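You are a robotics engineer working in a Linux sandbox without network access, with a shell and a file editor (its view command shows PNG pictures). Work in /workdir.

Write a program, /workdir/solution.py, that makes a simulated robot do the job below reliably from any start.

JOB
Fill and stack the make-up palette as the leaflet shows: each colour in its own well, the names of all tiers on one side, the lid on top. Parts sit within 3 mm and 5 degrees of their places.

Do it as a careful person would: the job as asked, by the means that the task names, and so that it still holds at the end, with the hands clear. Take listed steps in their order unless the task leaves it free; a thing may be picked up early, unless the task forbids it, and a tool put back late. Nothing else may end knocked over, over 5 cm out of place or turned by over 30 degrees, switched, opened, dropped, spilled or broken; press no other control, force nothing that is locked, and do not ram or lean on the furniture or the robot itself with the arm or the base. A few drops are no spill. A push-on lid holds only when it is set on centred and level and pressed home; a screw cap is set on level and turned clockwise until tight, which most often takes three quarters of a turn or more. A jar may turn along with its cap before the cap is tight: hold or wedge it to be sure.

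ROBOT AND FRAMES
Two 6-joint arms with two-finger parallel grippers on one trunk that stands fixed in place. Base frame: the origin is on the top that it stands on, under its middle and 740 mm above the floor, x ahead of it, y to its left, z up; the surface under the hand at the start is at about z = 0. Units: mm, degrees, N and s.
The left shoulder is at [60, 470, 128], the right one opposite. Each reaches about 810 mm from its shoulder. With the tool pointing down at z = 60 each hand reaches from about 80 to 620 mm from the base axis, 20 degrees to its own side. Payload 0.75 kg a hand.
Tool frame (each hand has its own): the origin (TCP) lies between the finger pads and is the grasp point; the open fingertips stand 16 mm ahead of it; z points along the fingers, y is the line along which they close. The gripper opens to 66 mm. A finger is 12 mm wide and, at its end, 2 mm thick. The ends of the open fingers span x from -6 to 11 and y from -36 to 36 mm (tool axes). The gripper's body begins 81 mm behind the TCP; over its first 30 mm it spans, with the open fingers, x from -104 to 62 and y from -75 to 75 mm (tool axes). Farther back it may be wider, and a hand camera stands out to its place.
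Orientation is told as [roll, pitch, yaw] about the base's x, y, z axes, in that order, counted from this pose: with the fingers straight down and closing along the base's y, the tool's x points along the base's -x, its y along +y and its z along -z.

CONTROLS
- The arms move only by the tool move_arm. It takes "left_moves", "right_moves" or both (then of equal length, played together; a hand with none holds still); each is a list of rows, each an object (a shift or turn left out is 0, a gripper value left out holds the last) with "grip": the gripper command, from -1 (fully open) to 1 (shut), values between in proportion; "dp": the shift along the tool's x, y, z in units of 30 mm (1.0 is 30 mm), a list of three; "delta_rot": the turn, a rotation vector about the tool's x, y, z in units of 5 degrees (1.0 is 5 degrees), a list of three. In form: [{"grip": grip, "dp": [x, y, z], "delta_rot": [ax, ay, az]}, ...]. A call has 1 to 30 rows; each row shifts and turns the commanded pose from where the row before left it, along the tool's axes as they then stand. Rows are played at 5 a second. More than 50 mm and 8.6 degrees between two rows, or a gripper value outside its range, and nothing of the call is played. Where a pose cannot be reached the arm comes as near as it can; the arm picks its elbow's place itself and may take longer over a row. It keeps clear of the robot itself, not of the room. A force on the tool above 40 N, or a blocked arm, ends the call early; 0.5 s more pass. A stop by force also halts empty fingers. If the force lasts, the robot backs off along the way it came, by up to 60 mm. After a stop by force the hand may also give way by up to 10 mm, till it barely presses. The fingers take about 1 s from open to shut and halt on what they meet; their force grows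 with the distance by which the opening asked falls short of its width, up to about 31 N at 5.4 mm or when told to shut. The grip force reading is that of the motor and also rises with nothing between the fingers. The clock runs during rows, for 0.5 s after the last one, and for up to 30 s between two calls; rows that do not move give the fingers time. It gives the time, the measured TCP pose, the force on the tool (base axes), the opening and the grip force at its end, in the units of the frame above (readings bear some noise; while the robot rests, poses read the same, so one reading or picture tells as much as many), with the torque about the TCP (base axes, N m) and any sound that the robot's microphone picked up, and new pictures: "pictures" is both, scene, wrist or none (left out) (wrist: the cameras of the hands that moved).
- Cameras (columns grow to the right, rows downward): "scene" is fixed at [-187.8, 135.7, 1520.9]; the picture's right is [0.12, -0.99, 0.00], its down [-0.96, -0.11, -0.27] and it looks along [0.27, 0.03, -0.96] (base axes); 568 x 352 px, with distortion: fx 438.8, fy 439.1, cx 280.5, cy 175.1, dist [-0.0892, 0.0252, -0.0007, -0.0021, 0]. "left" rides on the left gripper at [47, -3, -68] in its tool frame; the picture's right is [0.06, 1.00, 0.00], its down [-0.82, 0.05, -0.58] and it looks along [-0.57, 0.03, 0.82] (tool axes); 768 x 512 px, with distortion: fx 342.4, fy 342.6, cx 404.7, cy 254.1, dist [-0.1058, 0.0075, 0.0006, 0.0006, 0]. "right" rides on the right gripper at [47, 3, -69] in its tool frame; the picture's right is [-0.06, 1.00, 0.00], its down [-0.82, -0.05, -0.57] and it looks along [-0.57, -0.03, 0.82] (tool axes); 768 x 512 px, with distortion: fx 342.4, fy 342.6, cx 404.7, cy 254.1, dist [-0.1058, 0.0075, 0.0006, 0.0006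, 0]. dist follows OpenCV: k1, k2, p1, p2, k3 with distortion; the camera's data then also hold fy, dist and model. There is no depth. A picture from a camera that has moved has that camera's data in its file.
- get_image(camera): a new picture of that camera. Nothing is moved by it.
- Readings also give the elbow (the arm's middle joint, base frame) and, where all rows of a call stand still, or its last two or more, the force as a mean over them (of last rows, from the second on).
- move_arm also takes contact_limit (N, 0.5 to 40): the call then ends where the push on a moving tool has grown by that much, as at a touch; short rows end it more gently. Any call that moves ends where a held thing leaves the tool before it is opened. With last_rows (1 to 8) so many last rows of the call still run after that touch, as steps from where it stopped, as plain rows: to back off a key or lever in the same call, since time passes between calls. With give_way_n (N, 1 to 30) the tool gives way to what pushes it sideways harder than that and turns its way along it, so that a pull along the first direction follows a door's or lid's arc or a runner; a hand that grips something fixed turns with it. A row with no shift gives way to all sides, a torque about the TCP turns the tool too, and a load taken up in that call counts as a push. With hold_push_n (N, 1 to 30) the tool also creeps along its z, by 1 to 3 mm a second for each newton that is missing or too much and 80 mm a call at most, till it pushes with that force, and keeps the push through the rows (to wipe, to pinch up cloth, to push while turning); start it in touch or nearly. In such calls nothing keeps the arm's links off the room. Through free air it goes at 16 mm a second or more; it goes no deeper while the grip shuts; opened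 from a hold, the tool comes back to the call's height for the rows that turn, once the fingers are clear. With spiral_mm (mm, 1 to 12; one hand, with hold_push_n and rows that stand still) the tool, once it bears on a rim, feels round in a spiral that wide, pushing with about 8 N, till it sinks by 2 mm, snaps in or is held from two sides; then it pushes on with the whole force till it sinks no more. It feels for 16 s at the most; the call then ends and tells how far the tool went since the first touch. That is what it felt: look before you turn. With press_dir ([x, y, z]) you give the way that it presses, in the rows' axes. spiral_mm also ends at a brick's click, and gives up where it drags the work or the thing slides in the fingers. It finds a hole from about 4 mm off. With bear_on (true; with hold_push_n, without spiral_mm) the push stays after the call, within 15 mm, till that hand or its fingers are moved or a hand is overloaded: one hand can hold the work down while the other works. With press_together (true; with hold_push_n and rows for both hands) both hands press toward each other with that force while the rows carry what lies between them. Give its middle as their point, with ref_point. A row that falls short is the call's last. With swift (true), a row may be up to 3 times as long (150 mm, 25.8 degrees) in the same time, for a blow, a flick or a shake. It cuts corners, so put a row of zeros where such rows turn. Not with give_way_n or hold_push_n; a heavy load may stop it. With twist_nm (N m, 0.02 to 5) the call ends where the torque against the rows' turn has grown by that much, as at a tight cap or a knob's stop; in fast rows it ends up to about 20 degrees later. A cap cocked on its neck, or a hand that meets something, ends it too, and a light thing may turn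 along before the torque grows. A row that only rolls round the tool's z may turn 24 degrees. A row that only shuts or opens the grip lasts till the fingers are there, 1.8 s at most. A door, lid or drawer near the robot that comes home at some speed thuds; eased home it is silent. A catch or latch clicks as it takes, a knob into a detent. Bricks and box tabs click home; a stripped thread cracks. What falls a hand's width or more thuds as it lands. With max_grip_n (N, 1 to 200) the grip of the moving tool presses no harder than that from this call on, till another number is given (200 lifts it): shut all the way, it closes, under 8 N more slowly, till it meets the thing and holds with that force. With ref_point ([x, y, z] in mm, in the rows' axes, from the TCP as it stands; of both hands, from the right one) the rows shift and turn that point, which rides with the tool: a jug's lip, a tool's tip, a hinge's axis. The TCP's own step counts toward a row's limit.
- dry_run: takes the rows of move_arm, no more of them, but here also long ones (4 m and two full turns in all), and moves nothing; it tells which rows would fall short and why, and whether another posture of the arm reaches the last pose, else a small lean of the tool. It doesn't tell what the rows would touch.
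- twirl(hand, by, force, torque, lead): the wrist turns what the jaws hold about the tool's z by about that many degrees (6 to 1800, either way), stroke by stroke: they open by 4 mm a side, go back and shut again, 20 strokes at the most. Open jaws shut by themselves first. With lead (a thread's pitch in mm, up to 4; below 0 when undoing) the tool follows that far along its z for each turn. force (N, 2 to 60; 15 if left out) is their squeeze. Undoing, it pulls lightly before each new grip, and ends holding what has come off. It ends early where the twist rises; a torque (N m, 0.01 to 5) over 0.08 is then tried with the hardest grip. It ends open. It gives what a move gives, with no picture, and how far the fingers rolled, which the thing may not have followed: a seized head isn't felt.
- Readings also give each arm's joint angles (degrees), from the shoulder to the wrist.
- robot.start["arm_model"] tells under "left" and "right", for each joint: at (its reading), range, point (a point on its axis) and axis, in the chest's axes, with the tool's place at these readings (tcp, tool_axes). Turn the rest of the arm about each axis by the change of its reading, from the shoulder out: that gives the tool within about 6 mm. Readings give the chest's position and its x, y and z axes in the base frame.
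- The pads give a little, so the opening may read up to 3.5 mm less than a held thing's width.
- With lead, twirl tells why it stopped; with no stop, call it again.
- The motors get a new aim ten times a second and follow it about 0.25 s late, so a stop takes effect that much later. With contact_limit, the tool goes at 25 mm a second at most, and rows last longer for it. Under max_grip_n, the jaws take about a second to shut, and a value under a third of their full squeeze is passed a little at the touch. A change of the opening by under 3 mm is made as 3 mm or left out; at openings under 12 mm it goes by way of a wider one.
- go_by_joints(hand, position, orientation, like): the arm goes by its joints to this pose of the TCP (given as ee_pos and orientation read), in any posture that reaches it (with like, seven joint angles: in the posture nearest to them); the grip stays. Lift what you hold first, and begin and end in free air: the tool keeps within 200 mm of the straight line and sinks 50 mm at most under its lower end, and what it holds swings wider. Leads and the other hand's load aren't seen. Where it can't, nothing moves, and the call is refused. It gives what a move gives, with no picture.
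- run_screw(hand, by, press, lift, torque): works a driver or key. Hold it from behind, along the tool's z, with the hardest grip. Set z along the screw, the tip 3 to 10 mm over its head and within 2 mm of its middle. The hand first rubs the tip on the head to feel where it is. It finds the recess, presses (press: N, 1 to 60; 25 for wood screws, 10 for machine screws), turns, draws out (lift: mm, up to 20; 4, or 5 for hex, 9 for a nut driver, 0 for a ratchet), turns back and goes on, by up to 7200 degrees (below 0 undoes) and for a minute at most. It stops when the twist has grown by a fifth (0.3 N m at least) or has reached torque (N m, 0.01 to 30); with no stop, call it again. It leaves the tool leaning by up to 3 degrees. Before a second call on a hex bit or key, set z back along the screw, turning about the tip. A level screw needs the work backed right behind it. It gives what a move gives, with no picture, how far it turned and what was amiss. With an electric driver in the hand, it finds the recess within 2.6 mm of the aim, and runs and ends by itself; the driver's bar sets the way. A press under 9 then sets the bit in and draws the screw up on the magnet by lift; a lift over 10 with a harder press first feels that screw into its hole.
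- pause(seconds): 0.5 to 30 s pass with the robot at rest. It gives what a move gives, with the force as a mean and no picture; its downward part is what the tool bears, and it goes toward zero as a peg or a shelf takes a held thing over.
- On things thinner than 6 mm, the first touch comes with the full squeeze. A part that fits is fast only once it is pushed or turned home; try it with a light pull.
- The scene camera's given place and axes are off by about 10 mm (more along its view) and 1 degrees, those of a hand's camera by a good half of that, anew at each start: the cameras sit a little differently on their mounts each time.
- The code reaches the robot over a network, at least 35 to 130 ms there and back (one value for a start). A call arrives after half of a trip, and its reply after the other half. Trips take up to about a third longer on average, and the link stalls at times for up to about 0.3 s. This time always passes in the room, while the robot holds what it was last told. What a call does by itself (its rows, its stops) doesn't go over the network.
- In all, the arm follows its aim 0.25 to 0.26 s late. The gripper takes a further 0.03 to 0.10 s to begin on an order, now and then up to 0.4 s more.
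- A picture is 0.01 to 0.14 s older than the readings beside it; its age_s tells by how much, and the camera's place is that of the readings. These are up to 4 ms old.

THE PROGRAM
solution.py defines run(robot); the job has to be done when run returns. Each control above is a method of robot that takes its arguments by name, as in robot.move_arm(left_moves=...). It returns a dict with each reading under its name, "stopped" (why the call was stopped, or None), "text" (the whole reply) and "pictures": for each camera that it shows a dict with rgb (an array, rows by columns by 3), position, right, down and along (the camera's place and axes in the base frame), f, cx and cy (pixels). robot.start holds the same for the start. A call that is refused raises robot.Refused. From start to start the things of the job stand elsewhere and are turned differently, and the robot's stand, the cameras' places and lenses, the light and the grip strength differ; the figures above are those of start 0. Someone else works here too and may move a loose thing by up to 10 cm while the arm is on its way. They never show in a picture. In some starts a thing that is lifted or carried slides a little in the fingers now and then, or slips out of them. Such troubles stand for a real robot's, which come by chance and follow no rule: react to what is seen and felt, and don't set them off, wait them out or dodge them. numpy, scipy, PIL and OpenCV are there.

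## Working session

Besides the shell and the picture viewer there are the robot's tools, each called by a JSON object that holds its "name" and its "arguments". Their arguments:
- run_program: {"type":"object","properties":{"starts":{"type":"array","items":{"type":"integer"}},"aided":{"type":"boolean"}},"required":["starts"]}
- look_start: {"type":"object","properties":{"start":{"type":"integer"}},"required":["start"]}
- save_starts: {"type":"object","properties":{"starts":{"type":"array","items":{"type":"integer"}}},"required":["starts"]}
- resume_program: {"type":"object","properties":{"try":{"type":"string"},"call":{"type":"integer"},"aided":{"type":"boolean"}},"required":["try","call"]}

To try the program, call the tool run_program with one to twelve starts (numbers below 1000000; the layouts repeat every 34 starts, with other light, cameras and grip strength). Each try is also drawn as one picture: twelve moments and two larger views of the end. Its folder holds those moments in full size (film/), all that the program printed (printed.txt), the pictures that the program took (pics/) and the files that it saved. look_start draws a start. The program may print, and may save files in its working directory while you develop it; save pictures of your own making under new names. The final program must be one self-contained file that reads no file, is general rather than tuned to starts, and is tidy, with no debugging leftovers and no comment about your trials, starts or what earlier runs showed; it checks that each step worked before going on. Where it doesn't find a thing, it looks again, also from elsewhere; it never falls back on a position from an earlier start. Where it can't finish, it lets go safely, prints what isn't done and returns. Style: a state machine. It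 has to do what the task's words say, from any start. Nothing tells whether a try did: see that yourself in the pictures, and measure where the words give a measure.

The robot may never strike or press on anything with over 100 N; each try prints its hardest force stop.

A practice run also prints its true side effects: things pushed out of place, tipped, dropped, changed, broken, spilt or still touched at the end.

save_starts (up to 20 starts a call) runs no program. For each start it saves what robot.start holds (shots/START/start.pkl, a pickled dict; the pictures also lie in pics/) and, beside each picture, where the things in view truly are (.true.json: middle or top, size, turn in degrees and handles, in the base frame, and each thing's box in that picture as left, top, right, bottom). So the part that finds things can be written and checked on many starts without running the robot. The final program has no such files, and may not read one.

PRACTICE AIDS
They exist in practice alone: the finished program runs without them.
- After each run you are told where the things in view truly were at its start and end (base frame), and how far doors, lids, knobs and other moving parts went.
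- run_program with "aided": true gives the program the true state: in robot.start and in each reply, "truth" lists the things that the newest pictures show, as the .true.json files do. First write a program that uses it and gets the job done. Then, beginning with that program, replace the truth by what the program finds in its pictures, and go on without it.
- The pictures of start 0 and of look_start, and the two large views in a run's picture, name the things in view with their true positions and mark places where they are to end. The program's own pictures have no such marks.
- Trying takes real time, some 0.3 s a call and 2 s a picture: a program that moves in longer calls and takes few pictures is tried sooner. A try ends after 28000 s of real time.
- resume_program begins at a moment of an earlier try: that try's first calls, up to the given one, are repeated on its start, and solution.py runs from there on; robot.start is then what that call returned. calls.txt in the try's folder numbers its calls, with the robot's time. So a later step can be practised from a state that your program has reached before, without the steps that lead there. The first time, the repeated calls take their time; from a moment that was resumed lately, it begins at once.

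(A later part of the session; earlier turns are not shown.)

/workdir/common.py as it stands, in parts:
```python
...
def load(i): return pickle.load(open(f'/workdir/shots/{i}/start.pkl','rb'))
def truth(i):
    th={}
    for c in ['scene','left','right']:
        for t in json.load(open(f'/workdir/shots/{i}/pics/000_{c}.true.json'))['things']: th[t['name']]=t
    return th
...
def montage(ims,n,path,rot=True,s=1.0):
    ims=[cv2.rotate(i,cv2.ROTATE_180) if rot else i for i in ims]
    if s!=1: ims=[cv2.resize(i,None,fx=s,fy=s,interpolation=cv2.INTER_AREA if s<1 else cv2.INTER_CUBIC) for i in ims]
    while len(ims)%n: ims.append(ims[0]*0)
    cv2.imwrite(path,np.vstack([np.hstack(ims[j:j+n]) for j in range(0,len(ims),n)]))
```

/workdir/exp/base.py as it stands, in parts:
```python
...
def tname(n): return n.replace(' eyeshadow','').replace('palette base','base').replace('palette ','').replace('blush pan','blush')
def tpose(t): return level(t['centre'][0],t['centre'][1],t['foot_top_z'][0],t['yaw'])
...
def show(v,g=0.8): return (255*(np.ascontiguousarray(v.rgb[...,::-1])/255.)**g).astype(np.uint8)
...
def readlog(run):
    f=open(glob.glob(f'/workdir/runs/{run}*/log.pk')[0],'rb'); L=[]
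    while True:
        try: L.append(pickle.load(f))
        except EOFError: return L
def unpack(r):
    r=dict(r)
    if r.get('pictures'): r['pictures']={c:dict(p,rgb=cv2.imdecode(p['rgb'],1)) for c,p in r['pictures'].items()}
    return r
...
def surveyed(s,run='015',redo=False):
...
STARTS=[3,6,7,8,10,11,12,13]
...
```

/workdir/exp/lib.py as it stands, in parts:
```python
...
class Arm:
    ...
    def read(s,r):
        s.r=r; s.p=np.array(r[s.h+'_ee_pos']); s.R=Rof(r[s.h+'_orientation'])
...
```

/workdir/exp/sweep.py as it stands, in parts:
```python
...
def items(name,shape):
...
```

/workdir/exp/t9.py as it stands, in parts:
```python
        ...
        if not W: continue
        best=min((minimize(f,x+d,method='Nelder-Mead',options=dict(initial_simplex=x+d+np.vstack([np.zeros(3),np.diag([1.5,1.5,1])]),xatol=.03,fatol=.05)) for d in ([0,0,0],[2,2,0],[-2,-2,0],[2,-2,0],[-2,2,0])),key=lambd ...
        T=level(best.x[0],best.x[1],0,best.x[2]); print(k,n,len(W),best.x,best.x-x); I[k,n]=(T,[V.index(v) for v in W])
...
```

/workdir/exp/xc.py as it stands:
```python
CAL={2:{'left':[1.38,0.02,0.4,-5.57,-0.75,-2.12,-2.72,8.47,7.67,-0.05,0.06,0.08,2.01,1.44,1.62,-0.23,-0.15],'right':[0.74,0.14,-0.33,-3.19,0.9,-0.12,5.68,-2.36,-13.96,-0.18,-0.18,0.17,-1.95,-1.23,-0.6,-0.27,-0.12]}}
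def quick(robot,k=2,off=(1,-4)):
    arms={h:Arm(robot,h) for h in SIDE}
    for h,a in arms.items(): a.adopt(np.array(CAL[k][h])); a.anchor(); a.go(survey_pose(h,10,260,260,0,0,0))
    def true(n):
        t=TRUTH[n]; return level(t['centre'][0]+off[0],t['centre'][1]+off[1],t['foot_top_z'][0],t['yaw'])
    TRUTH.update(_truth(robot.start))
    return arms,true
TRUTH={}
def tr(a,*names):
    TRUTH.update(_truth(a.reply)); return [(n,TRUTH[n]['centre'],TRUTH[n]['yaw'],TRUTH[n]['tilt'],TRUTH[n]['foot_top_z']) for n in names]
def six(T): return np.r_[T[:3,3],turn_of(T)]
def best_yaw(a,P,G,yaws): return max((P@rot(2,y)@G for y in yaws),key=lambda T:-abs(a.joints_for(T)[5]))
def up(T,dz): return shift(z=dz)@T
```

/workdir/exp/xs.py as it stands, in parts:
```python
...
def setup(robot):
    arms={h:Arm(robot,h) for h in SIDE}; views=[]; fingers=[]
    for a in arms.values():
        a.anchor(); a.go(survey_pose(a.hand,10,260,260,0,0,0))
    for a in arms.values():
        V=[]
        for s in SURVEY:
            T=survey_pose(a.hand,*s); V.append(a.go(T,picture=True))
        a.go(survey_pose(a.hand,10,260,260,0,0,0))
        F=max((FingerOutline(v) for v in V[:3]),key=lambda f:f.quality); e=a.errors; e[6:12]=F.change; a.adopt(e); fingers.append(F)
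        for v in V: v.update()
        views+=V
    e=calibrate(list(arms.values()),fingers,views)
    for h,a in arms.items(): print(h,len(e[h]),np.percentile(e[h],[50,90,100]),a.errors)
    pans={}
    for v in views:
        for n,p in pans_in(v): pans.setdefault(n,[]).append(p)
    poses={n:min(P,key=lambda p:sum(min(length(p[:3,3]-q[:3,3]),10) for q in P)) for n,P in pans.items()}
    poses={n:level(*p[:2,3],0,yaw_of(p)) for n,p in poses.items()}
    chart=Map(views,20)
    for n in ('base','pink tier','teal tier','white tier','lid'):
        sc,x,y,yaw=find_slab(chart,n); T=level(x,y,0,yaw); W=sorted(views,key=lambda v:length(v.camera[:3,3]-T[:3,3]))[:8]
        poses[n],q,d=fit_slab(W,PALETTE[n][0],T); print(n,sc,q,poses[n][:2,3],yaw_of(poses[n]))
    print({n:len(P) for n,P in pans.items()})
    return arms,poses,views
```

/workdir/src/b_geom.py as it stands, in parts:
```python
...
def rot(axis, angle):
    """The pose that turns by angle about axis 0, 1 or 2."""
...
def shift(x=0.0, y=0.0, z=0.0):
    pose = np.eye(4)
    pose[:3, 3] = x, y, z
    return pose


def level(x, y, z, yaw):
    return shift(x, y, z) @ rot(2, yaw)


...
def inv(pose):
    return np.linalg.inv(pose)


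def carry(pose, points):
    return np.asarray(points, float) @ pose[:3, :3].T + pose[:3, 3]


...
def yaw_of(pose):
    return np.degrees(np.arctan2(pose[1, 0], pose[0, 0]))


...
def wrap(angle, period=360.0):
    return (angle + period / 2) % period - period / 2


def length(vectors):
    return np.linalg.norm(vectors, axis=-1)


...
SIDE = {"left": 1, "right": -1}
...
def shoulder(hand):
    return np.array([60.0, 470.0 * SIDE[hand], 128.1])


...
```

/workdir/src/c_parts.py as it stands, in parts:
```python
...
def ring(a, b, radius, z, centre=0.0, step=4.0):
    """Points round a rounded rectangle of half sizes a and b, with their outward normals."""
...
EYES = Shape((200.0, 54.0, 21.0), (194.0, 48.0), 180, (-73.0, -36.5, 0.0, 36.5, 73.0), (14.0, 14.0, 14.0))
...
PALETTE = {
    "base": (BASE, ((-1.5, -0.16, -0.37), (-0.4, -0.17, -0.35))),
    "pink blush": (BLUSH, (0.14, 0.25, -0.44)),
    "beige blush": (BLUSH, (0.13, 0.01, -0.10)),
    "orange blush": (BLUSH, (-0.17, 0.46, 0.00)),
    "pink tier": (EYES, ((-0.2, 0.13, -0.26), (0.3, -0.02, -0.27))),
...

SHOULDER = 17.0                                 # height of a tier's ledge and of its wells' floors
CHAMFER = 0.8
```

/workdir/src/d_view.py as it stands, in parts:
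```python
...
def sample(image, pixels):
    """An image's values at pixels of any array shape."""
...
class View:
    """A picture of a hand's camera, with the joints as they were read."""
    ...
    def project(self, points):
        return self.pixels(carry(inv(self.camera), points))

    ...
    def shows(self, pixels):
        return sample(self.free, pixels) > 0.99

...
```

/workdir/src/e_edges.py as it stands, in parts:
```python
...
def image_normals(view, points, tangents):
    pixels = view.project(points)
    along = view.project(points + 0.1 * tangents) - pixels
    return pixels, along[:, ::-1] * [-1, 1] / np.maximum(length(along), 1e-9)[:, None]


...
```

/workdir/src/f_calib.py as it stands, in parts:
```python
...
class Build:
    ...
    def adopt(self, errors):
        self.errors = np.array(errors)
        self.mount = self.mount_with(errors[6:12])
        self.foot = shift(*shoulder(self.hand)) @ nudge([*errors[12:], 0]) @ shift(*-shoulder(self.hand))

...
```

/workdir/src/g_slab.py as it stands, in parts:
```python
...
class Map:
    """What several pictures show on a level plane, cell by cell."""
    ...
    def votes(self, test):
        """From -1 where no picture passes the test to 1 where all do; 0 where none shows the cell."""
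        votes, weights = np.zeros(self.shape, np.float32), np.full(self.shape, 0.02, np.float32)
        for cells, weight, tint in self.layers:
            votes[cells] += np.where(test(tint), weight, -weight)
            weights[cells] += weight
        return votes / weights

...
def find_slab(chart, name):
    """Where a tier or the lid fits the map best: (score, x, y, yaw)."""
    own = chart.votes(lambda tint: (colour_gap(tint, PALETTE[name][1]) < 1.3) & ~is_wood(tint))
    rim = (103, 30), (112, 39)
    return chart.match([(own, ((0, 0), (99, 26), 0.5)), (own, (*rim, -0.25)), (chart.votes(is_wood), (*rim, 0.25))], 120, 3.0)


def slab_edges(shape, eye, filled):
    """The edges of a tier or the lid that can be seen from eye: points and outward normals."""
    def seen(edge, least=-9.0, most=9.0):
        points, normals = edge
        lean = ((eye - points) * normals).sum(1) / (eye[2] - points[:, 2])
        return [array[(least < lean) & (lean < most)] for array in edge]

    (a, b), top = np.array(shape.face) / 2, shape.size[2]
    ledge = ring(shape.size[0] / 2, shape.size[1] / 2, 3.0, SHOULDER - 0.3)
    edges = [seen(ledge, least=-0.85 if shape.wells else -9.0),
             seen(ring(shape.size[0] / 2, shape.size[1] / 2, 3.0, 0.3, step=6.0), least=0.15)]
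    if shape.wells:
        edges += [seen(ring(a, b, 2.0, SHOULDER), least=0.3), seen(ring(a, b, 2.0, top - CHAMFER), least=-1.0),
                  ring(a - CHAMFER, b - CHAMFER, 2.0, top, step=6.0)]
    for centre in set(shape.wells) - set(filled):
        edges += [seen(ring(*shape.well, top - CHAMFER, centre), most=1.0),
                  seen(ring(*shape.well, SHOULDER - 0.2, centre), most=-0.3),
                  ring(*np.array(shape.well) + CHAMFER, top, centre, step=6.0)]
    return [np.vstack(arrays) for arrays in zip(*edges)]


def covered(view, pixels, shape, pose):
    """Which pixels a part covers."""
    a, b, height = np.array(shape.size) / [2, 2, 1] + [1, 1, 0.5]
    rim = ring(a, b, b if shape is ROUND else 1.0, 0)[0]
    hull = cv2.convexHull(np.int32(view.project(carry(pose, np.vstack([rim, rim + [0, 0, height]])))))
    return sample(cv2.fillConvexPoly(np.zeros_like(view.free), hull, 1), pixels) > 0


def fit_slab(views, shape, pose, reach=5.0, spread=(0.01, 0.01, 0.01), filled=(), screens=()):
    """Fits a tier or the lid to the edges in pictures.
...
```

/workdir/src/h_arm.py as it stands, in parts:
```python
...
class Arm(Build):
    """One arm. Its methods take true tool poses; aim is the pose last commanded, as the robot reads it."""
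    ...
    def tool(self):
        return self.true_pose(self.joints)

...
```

View /workdir/v/m.png

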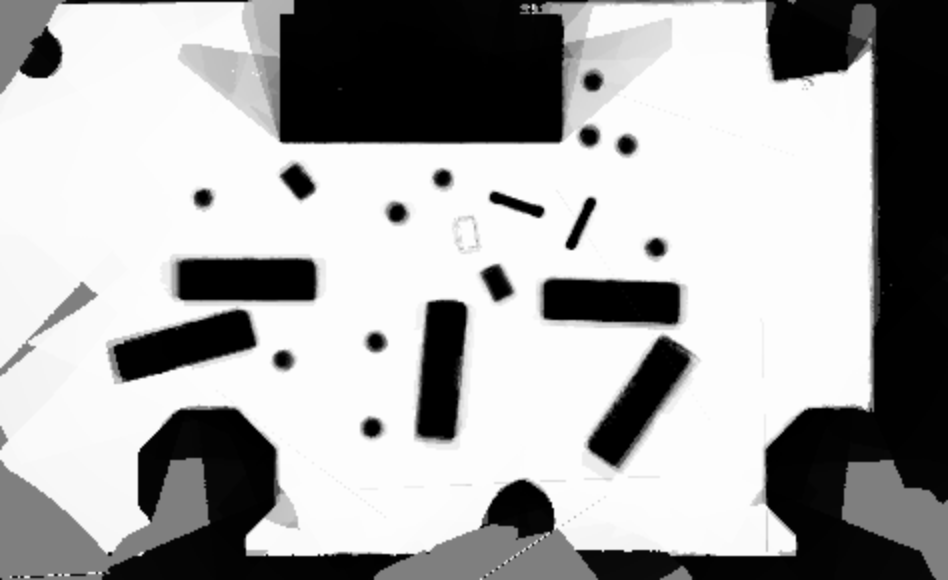

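```bash
cd /workdir/exp; cat > t20.py <<'E'
from base import *
ims=[]; A={}
for s in STARTS:
    arms,views,T=surveyed(s); ch=Map(views,5); m=np.uint8(ch.votes(is_wood)<-0.3); A[s]=[]
    for c in cv2.findContours(m,cv2.RETR_LIST,cv2.CHAIN_APPROX_NONE)[0]:
        mid,(a,b),yaw=cv2.minAreaRect(np.float32(c[:,0]*3+ch.low))
        if a<b: a,b,yaw=b,a,yaw+90
        if 65<a<95 and 4<b<20:
            P=level(*mid,0,yaw); A[s].append(P); print(s,np.round(mid),round(a),round(b),round(yaw))
            V=[v for v in views if v.shows(v.project(carry(P,[[-45,0,5],[0,0,5],[45,0,5]]))).all()]; V.sort(key=lambda v:length(v.camera[:3,3]-P[:3,3]))
            v=V[0]; c=v.project(P[:3,3]); ims.append(cv2.resize(cv2.getRectSubPix(show(v),(200,160),tuple(map(float,c))),None,fx=2,fy=2,interpolation=cv2.INTER_CUBIC))
pickle.dump(A,open('../v/apps.pkl','wb'))
montage(ims[:16],4,'../v/m.png',rot=False)
E
python t20.py
```

```text
3 [472.   5.] 83 16 72
3 [443. -91.] 82 14 155
6 [ 74. 119.] 81 12 180
6 [ 419. -125.] 82 15 86
6 [ 420. -216.] 79 14 4
7 [ 393. -120.] 81 15 108
7 [ 408. -264.] 81 14 167
8 [ 97. 566.] 81 17 158
8 [159. 366.] 84 15 180
8 [441. -49.] 80 15 9
8 [ 194. -138.] 81 15 180
10 [ 533. -152.] 81 17 95
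10 [ 420. -543.] 81 15 72
11 [218.  62.] 80 13 127
11 [ 618. -196.] 84 15 3
12 [495. -45.] 80 14 9
12 [ 441. -285.] 82 15 162
13 [ 550. -146.] 81 16 108
13 [ 432. -262.] 80 15 99
```

View /workdir/v/m.png

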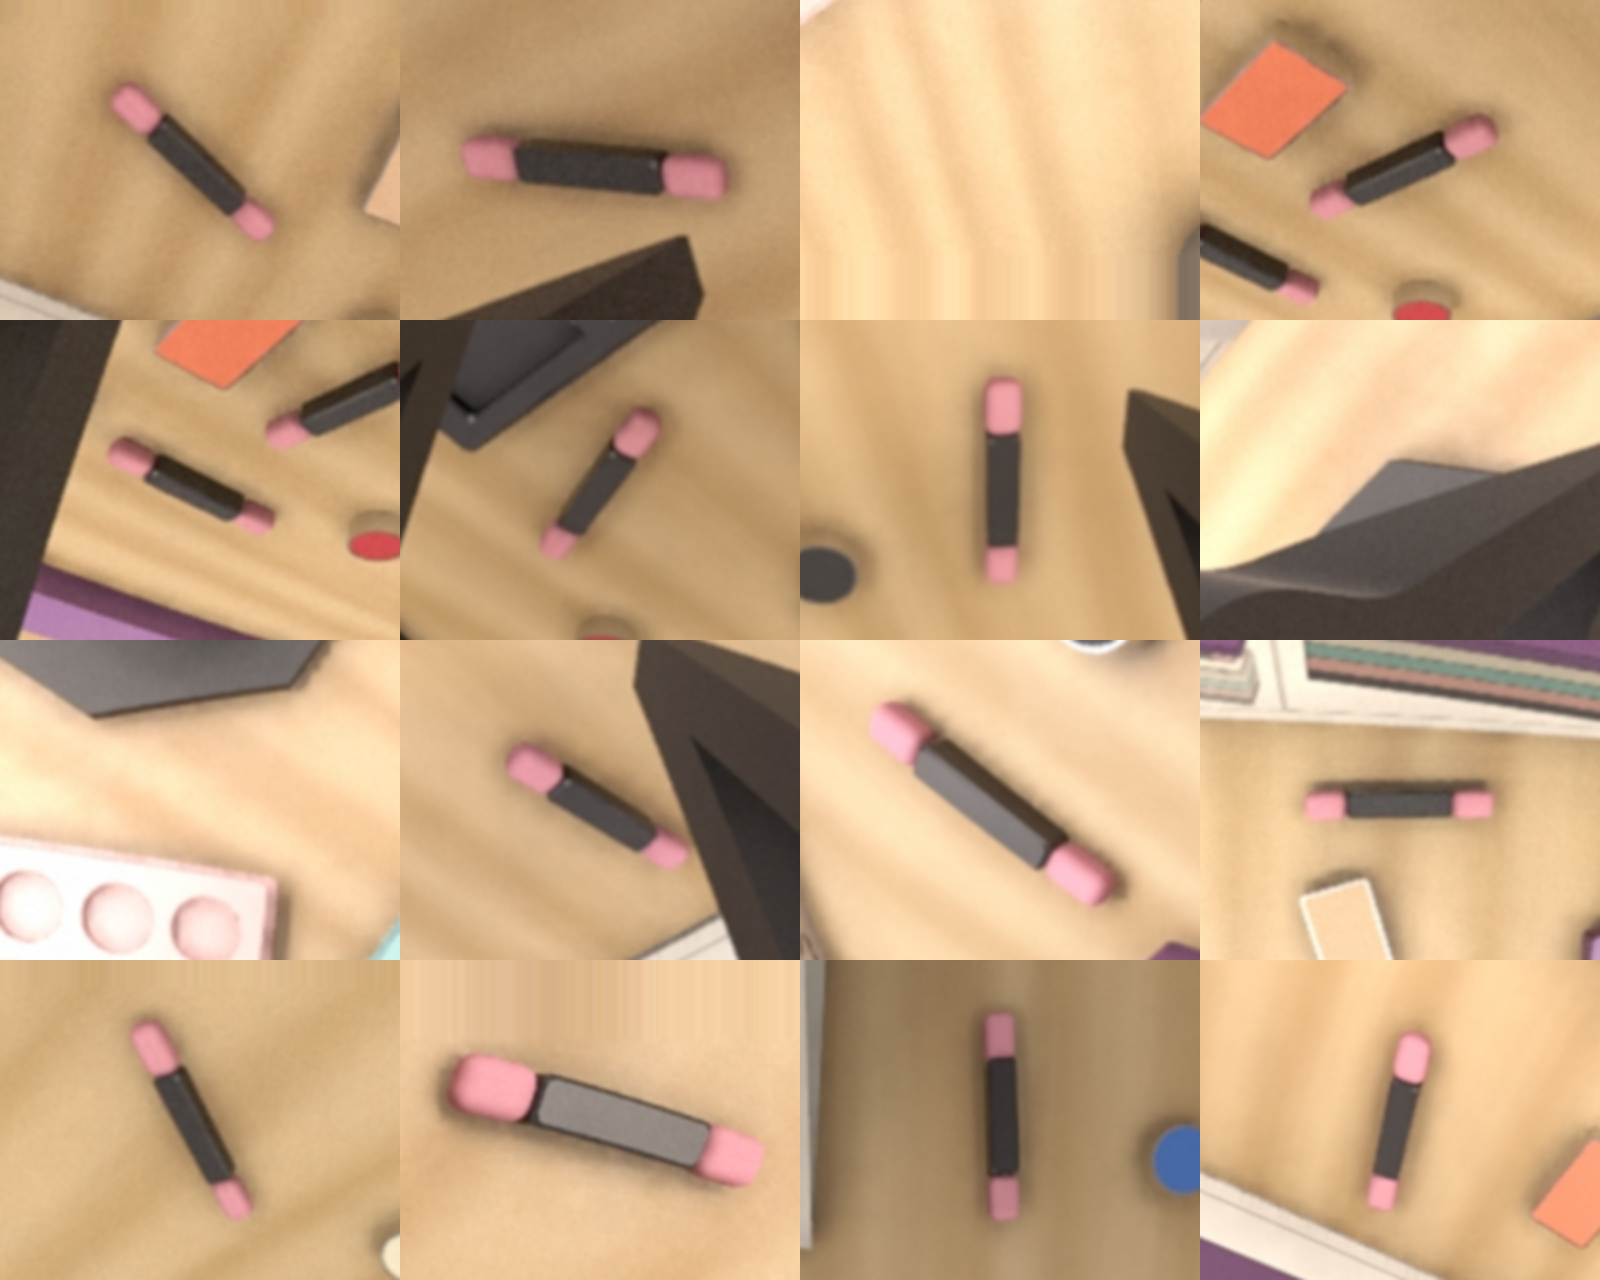

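```bash
cd /workdir/exp; cat > t21.py <<'E'
from base import *
from scipy.optimize import minimize
A=pickle.load(open('../v/apps.pkl','rb'))
def outline(a,b,mid,hz,r,cx,eye,step=3):
    p,n=ring(a,b,r,mid,cx,step); lean=((eye-p)*n).sum(1,keepdims=True)/(eye[2]-mid)
    return p-r*n+r*(n-lean*[0,0,1])/np.hypot(1,lean)-np.sign(lean)*[0,0,hz-r],n,lean[:,0]
def edges(d,eye):
    hl,hw,h,hr,end,tw,zc,th,tr=d
    p,n,l=outline(hl,hw,h/2,h/2,hr,0,eye); k=(np.abs(n[:,0])<0.5)|(l<-0.1); P,N=[p[k]],[n[k]]
    for s in (-1,1):
        p,n,l=outline(12,tw,zc,th,tr,s*(end-12),eye); k=np.abs(p[:,0])>27; P.append(p[k]); N.append(n[k])
    return np.vstack(P),np.vstack(N)
I=[]
for s in (3,7,11,12,13):
    arms,views,T=surveyed(s)
    for P in A[s]:
        V=[v for v in views if v.shows(v.project(carry(P,[[-45,0,5],[0,0,5],[45,0,5]]))).all() and length(v.camera[:3,3]-P[:3,3])<300]
        for v in V: v.tint=None; v.g=None; I.append([v,P.copy()])
    del views
print(len(I))
def score(v,P,d):
    p,n=edges(d,carry(inv(P),v.camera[:3,3])); px,nn=image_normals(v,carry(P,p),np.cross([0,0,1],n)@P[:3,:3].T)
    a,b=sample(v.rgb,px+0.7*nn),sample(v.rgb,px-0.7*nn); return np.sqrt(length(a-b)/np.sqrt(a.mean(1)+b.mean(1))+0.05).mean()
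d=np.array([23,6,11,1,40,6,5.5,4,3.])
for it in range(3):
    for e in I:
        o=minimize(lambda x:-score(e[0],e[1]@level(x[0],x[1],0,x[2]),d),np.zeros(3),method='Nelder-Mead',options=dict(initial_simplex=np.vstack([np.zeros(3),np.eye(3)*1.5]),xatol=.03,fatol=1e-3)); e[1]=e[1]@level(o.x[0],o.x[1],0,o.x[2])
    o=minimize(lambda x:-sum(score(v,P,x) for v,P in I),d,method='Nelder-Mead',options=dict(initial_simplex=d+np.vstack([np.zeros(9),np.eye(9)*0.7]),xatol=.05,fatol=1e-2,maxfev=400)); d=o.x; print(d,-o.fun/len(I))
ims=[]
for v,P in sorted(I,key=lambda e:length(e[0].camera[:3,3]-e[1][:3,3]))[:8]:
    c=v.project(P[:3,3]); im=cv2.resize(cv2.getRectSubPix(show(v),(161,121),tuple(map(float,c))),None,fx=3,fy=3,interpolation=cv2.INTER_CUBIC)
    for q in (v.project(carry(P,edges(d,carry(inv(P),v.camera[:3,3]))[0]))-c+[80,60])*3+1: cv2.circle(im,tuple(map(int,np.round(q))),1,(0,255,0),-1)
    ims.append(im)
montage(ims,4,'../v/m.png',rot=False,s=0.8)
E
python t21.py; cat > t22.py <<'E'
from base import *
rows=[]
for s in STARTS[:5]:
    arms,views,T=surveyed(s); ch=Map(views,20)
    for n in ('base','pink tier','teal tier','white tier'):
        sc,x,y,yaw=find_slab(ch,n); P=level(x,y,0,yaw); W=sorted(views,key=lambda v:length(v.camera[:3,3]-P[:3,3]))[:10]
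        P,q,d=fit_slab(W,PALETTE[n][0],P)
        if n in T and abs(wrap(T[n]['yaw']-yaw_of(P)))>90: P=P@rot(2,180)
        row=[]
        for side in (0,180):
            F=P@rot(2,side); X,Z=np.meshgrid(np.arange(-70,70,.5),np.arange(18,-2,-.5)); pts=carry(F,np.stack([X,X*0-27,Z],-1)); C=[]
            for v in views:
                e=carry(inv(F),v.camera[:3,3])-[0,-27,8]; px=v.project(pts)
                if v.shows(px[:,60:-60]).mean()>0.95: C.append((-e[1]/length(e)*342/length(e),sample(v.rgb,px)))
            C.sort(key=lambda c:-c[0])
            for r,im in (C+[(0,np.zeros((40,280,3)))]*3)[:3]:
                im=(255*(im[...,::-1]/255)**0.7).astype(np.uint8).copy(); cv2.putText(im,f'{r:.2f}',(0,12),0,0.45,(0,0,255)); row.append(im)
        rows.append(np.hstack(row))
cv2.imwrite('../v/m2.png',np.vstack(rows))
E
python t22.py
```

```text
12
[22.82  5.38 11.13  1.8  39.    5.76  5.85  4.84  3.16] 1.6206903457641602
[22.6   5.41 11.37  2.37 38.83  5.22  5.84  5.54  3.18] 1.726904074350993
[22.3   5.35 11.52  2.29 38.77  5.08  5.76  5.88  3.42] 1.7458518346150715
```

View /workdir/v/m.png

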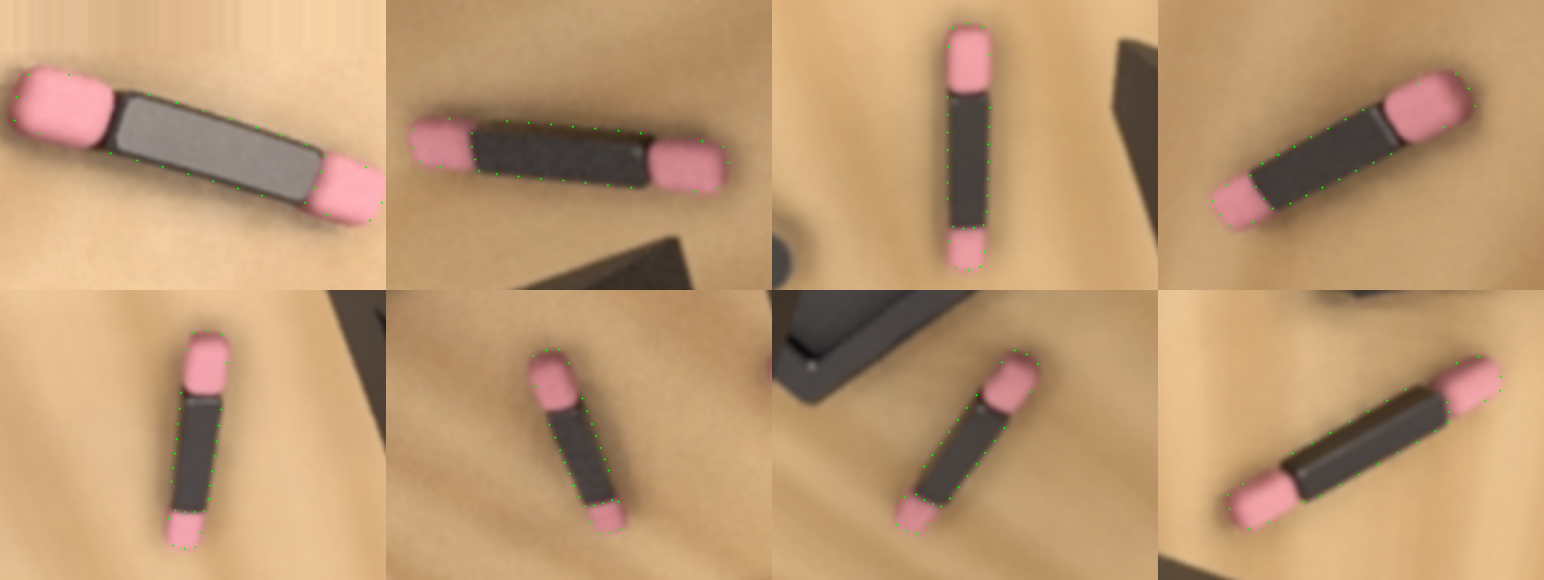

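View /workdir/v/m2.png

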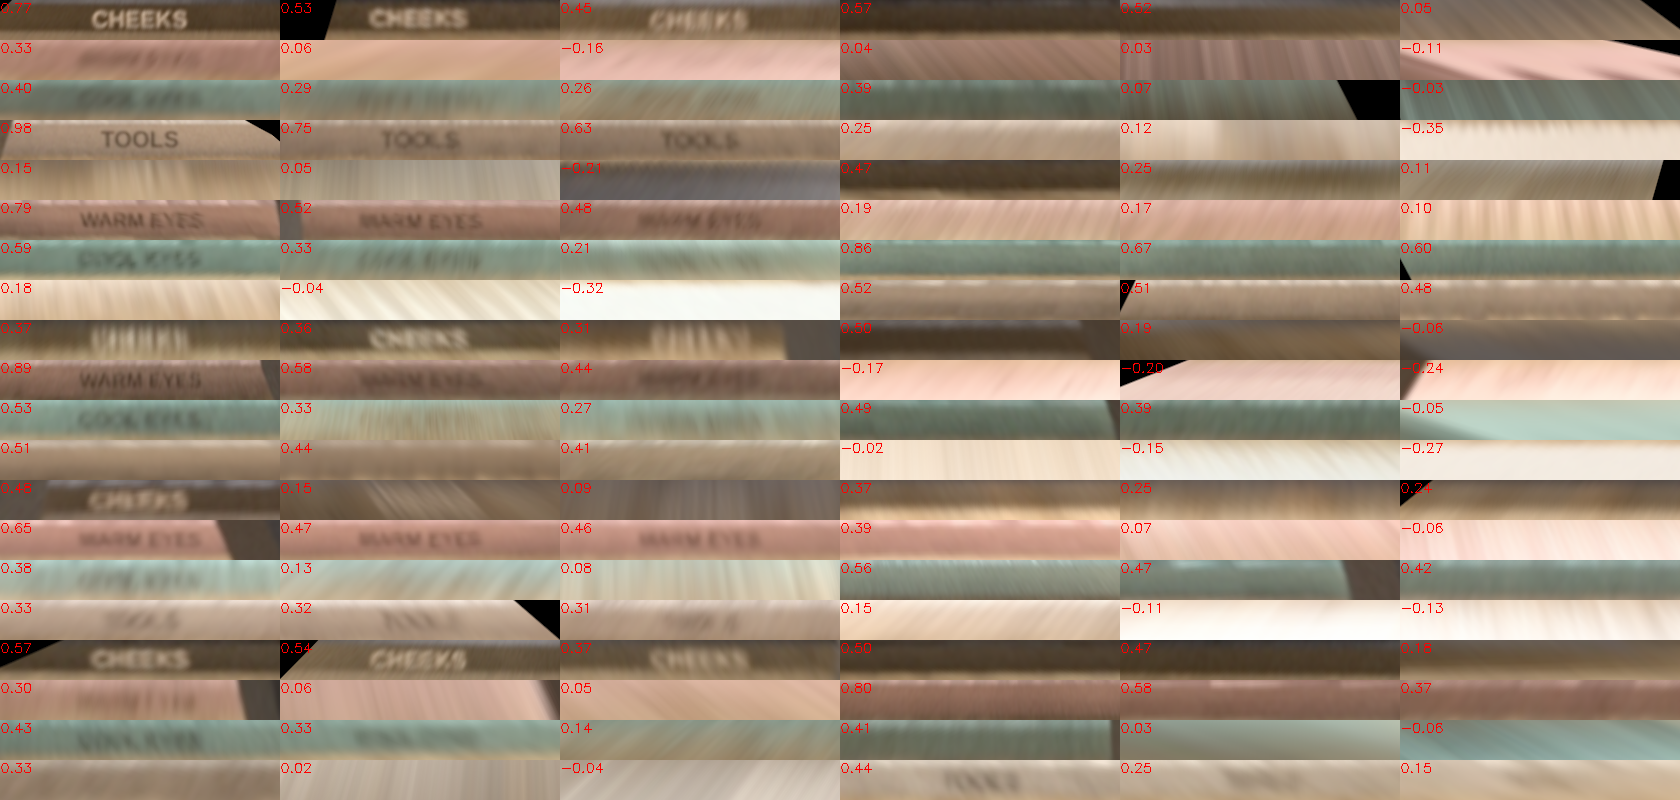

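```bash
cd /workdir/exp; cat > t23.py <<'E'
from base import *
from scipy.optimize import minimize
exec(open('xc.py').read().split('def quick')[0])
L=readlog('013')
class R: start=unpack(L[0][2])
a=Arm(R,'left'); a.adopt(np.array(CAL[2]['left'])); I=[]
for i,(n,k,r) in enumerate(L[:150]):
    if r.get('pictures') and i>5:
        v=View(a,unpack(r)); T={tname(t['name']):t for t in r['truth']}; v.tint=None
        if 'pink tier' not in T: continue
        t=T['pink tier']; P=shift(1,-4)@tpose(t); S=[]
        if v.opening<60 and abs(v.tool[0,3]-T.get('teal tier',t)['centre'][0])>40 and t['foot_top_z'][0]>30 and 'teal tier' in T:
            S=[(EYES,P@shift(z=-1))]; P=shift(1,-4)@tpose(T['teal tier'])
        elif v.opening<60: continue
        P,q,d=fit_slab([v],EYES,P,reach=4,spread=(1,.01,.01),screens=S)
        if q>0.6: I.append([v,P,S])
print(len(I))
def seen(edge,eye,least=-9.0,most=9.0):
    p,n=edge; lean=((eye-p)*n).sum(1)/(eye[2]-p[:,2]); k=(least<lean)&(lean<most); return p[k],n[k]
def sc(f):
    t=c=0
    for v,P,S in I:
        p,n=f(carry(inv(P),v.camera[:3,3]))
        if not len(p): continue
        px,nn=image_normals(v,carry(P,p),np.cross([0,0,1],n)@P[:3,:3].T); k=v.shows(px)
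        for s in S: k&=~covered(v,px,*s)
        A,B=sample(v.rgb,px+0.5*nn),sample(v.rgb,px-0.5*nn); t+=np.sqrt(length(A-B)/np.sqrt(A.mean(1)+B.mean(1))+0.03)[k].sum(); c+=k.sum()
    return t/max(c,1)
def sweep(title,f,U,Z):
    M=np.array([[sc(lambda e:f(u,z,e)) for u in U] for z in Z]); mx=cv2.dilate(M,np.ones((3,3)))
    print(title,sorted([(float(round(M[i,j],2)),float(U[j].round(2)),float(Z[i].round(2))) for i,j in zip(*np.nonzero(M==mx))],reverse=True)[:5])
    return cv2.resize(cv2.applyColorMap(((M-M.min())/np.ptp(M)*255).astype(np.uint8)[::-1],cv2.COLORMAP_JET),(300,400),interpolation=0)
Z=np.arange(13,23,.4)
ims=[sweep('outer',lambda u,z,e:seen(ring(73+u,u,3,z,step=10),e,least=-0.85),np.arange(22,29,.3),Z),sweep('well',lambda u,z,e:[np.vstack(x) for x in zip(*[seen(ring(u,u,u,z,c),e,most=-0.2) for c in (-36.5,0,36.5,73)])],np.arange(12,17,.3),Z)]
montage(ims,2,'../v/m.png',rot=False)
E
python t23.py
```

```text
34
outer [(1.28, 27.4, 16.2), (1.1, 28.0, 13.4), (1.06, 24.1, 20.2), (0.98, 25.9, 22.2), (0.91, 23.2, 21.8)]
well [(1.85, 13.8, 20.6), (1.51, 14.1, 16.6), (1.27, 15.0, 21.4), (0.84, 12.3, 15.4)]/workdir/exp/t23.py:27: RuntimeWarning: invalid value encountered in divide
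  A,B=sample(v.rgb,px+0.5*nn),sample(v.rgb,px-0.5*nn); t+=np.sqrt(length(A-B)/np.sqrt(A.mean(1)+B.mean(1))+0.03)[k].sum(); c+=k.sum()
```

```bash
cd /workdir/exp; python - <<'E'
s=open('t23.py').read()
s=s[:s.index('Z=np.arange(13')]+'''
def part(e,ax): k=np.abs(e[1][:,ax])>0.99; return e[0][k],e[1][k]
for Z,least in ((np.arange(14,22.1,.25),-0.85),(np.arange(-2,3,.25),0.15)):
  sweep('side',lambda u,z,e:part(seen(ring(100,u,3,z,step=10),e,least=least),1),np.arange(23,29,.25),Z)
  sweep('end',lambda u,z,e:part(seen(ring(u,27,3,z,step=4),e,least=least),0),np.arange(96,103,.25),Z)
'''
s=s.replace("A.mean(1)+B.mean(1))","A.mean(1)+B.mean(1)+1)")
open('t24.py','w').write(s)
E
sed -i 's/SHOULDER = 17.0 /SHOULDER = 16.0 /' ../src/c_parts.py; sed -i 's/3.0, SHOULDER - 0.3)/3.0, SHOULDER)/; s/SHOULDER - 0.2, centre/SHOULDER + 0.3, centre/' ../src/g_slab.py; python t24.py
```

```text
34
side [(1.31, 27.25, 16.25), (1.29, 27.5, 15.5), (1.26, 27.0, 17.0), (1.23, 27.75, 14.5), (1.18, 26.75, 18.0)]
end [(1.37, 100.25, 14.0), (1.24, 100.25, 19.0), (1.22, 97.0, 18.25), (1.22, 97.0, 16.5), (1.21, 100.25, 20.25)]
side [(1.21, 28.75, 1.75), (1.21, 28.0, 1.0), (1.2, 28.25, 1.5), (1.19, 27.5, 0.25), (1.17, 26.75, -0.5)]
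end [(0.0, 102.75, 2.75), (0.0, 102.75, 2.5), (0.0, 102.75, 2.25), (0.0, 102.75, 2.0), (0.0, 102.75, 1.75)]/workdir/exp/t24.py:32: RuntimeWarning: invalid value encountered in divide
  return cv2.resize(cv2.applyColorMap(((M-M.min())/np.ptp(M)*255).astype(np.uint8)[::-1],cv2.COLORMAP_JET),(300,400),interpolation=0)
/workdir/exp/t24.py:32: RuntimeWarning: invalid value encountered in cast
  return cv2.resize(cv2.applyColorMap(((M-M.min())/np.ptp(M)*255).astype(np.uint8)[::-1],cv2.COLORMAP_JET),(300,400),interpolation=0)
```

```bash
cd /workdir/exp; cat > t25.py <<'E'
from base import *
A=pickle.load(open('../v/apps.pkl','rb')); Tp=[];Hd=[]
for s in (3,7,11,12,13):
    arms,views,T=surveyed(s)
    for P in A[s]:
        for v in views:
            if v.shows(v.project(carry(P,[[-45,0,5],[0,0,5],[45,0,5]]))).all() and length(v.camera[:3,3]-P[:3,3])<450:
                Tp+=list(sample(v.tint,v.project(carry(P,[[-32,0,6],[32,0,6]])))); Hd+=list(sample(v.tint,v.project(carry(P,[[-10,0,6],[10,0,6]]))))
for X in (Tp,Hd): print(len(X)); print(np.percentile(X,[2,10,50,90,98],axis=0))
R=[]
for i in range(34):
    T={tname(n):t for n,t in truth(i).items()}
    for n,t in T.items():
        d=[t['centre'][:2]-shoulder(h)[:2] for h in SIDE]; d=min(d,key=length)
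        if length(d)>(560 if 'pan' not in n else 640): R.append((n,i,int(length(d)),int(wrap(t['yaw']-np.degrees(np.arctan2(d[1],d[0])),180))))
print(sorted(R))
E
python t25.py
```

```text
116
[[-0.23  0.16 -0.45]
 [-0.04  0.22 -0.43]
 [ 0.07  0.26 -0.41]
 [ 0.14  0.29 -0.38]
 [ 0.18  0.31 -0.37]]
116
[[-1.28 -0.16 -0.35]
 [-1.16 -0.15 -0.34]
 [-1.06 -0.13 -0.31]
 [-0.3  -0.11 -0.28]
 [-0.22  0.   -0.22]]
[('beige blush', 4, 613, -35), ('beige blush', 6, 630, 46), ('beige blush', 7, 583, -80), ('beige blush', 25, 639, -40), ('beige blush', 28, 594, -89), ('beige blush', 29, 590, -27), ('beige blush', 31, 582, -38), ('beige blush', 33, 581, -28), ('orange blush', 5, 608, -51), ('orange blush', 12, 601, 40), ('orange blush', 14, 603, 48), ('orange blush', 24, 597, -7), ('orange blush', 25, 574, -58), ('pink blush', 2, 624, -27), ('pink blush', 8, 581, -85), ('pink blush', 11, 630, 35), ('pink blush', 14, 585, -20), ('pink blush', 16, 565, 56), ('pink blush', 20, 577, -89), ('pink blush', 24, 586, 63), ('pink blush', 30, 574, -19), ('yellow pan', 3, 690, -38)]
```

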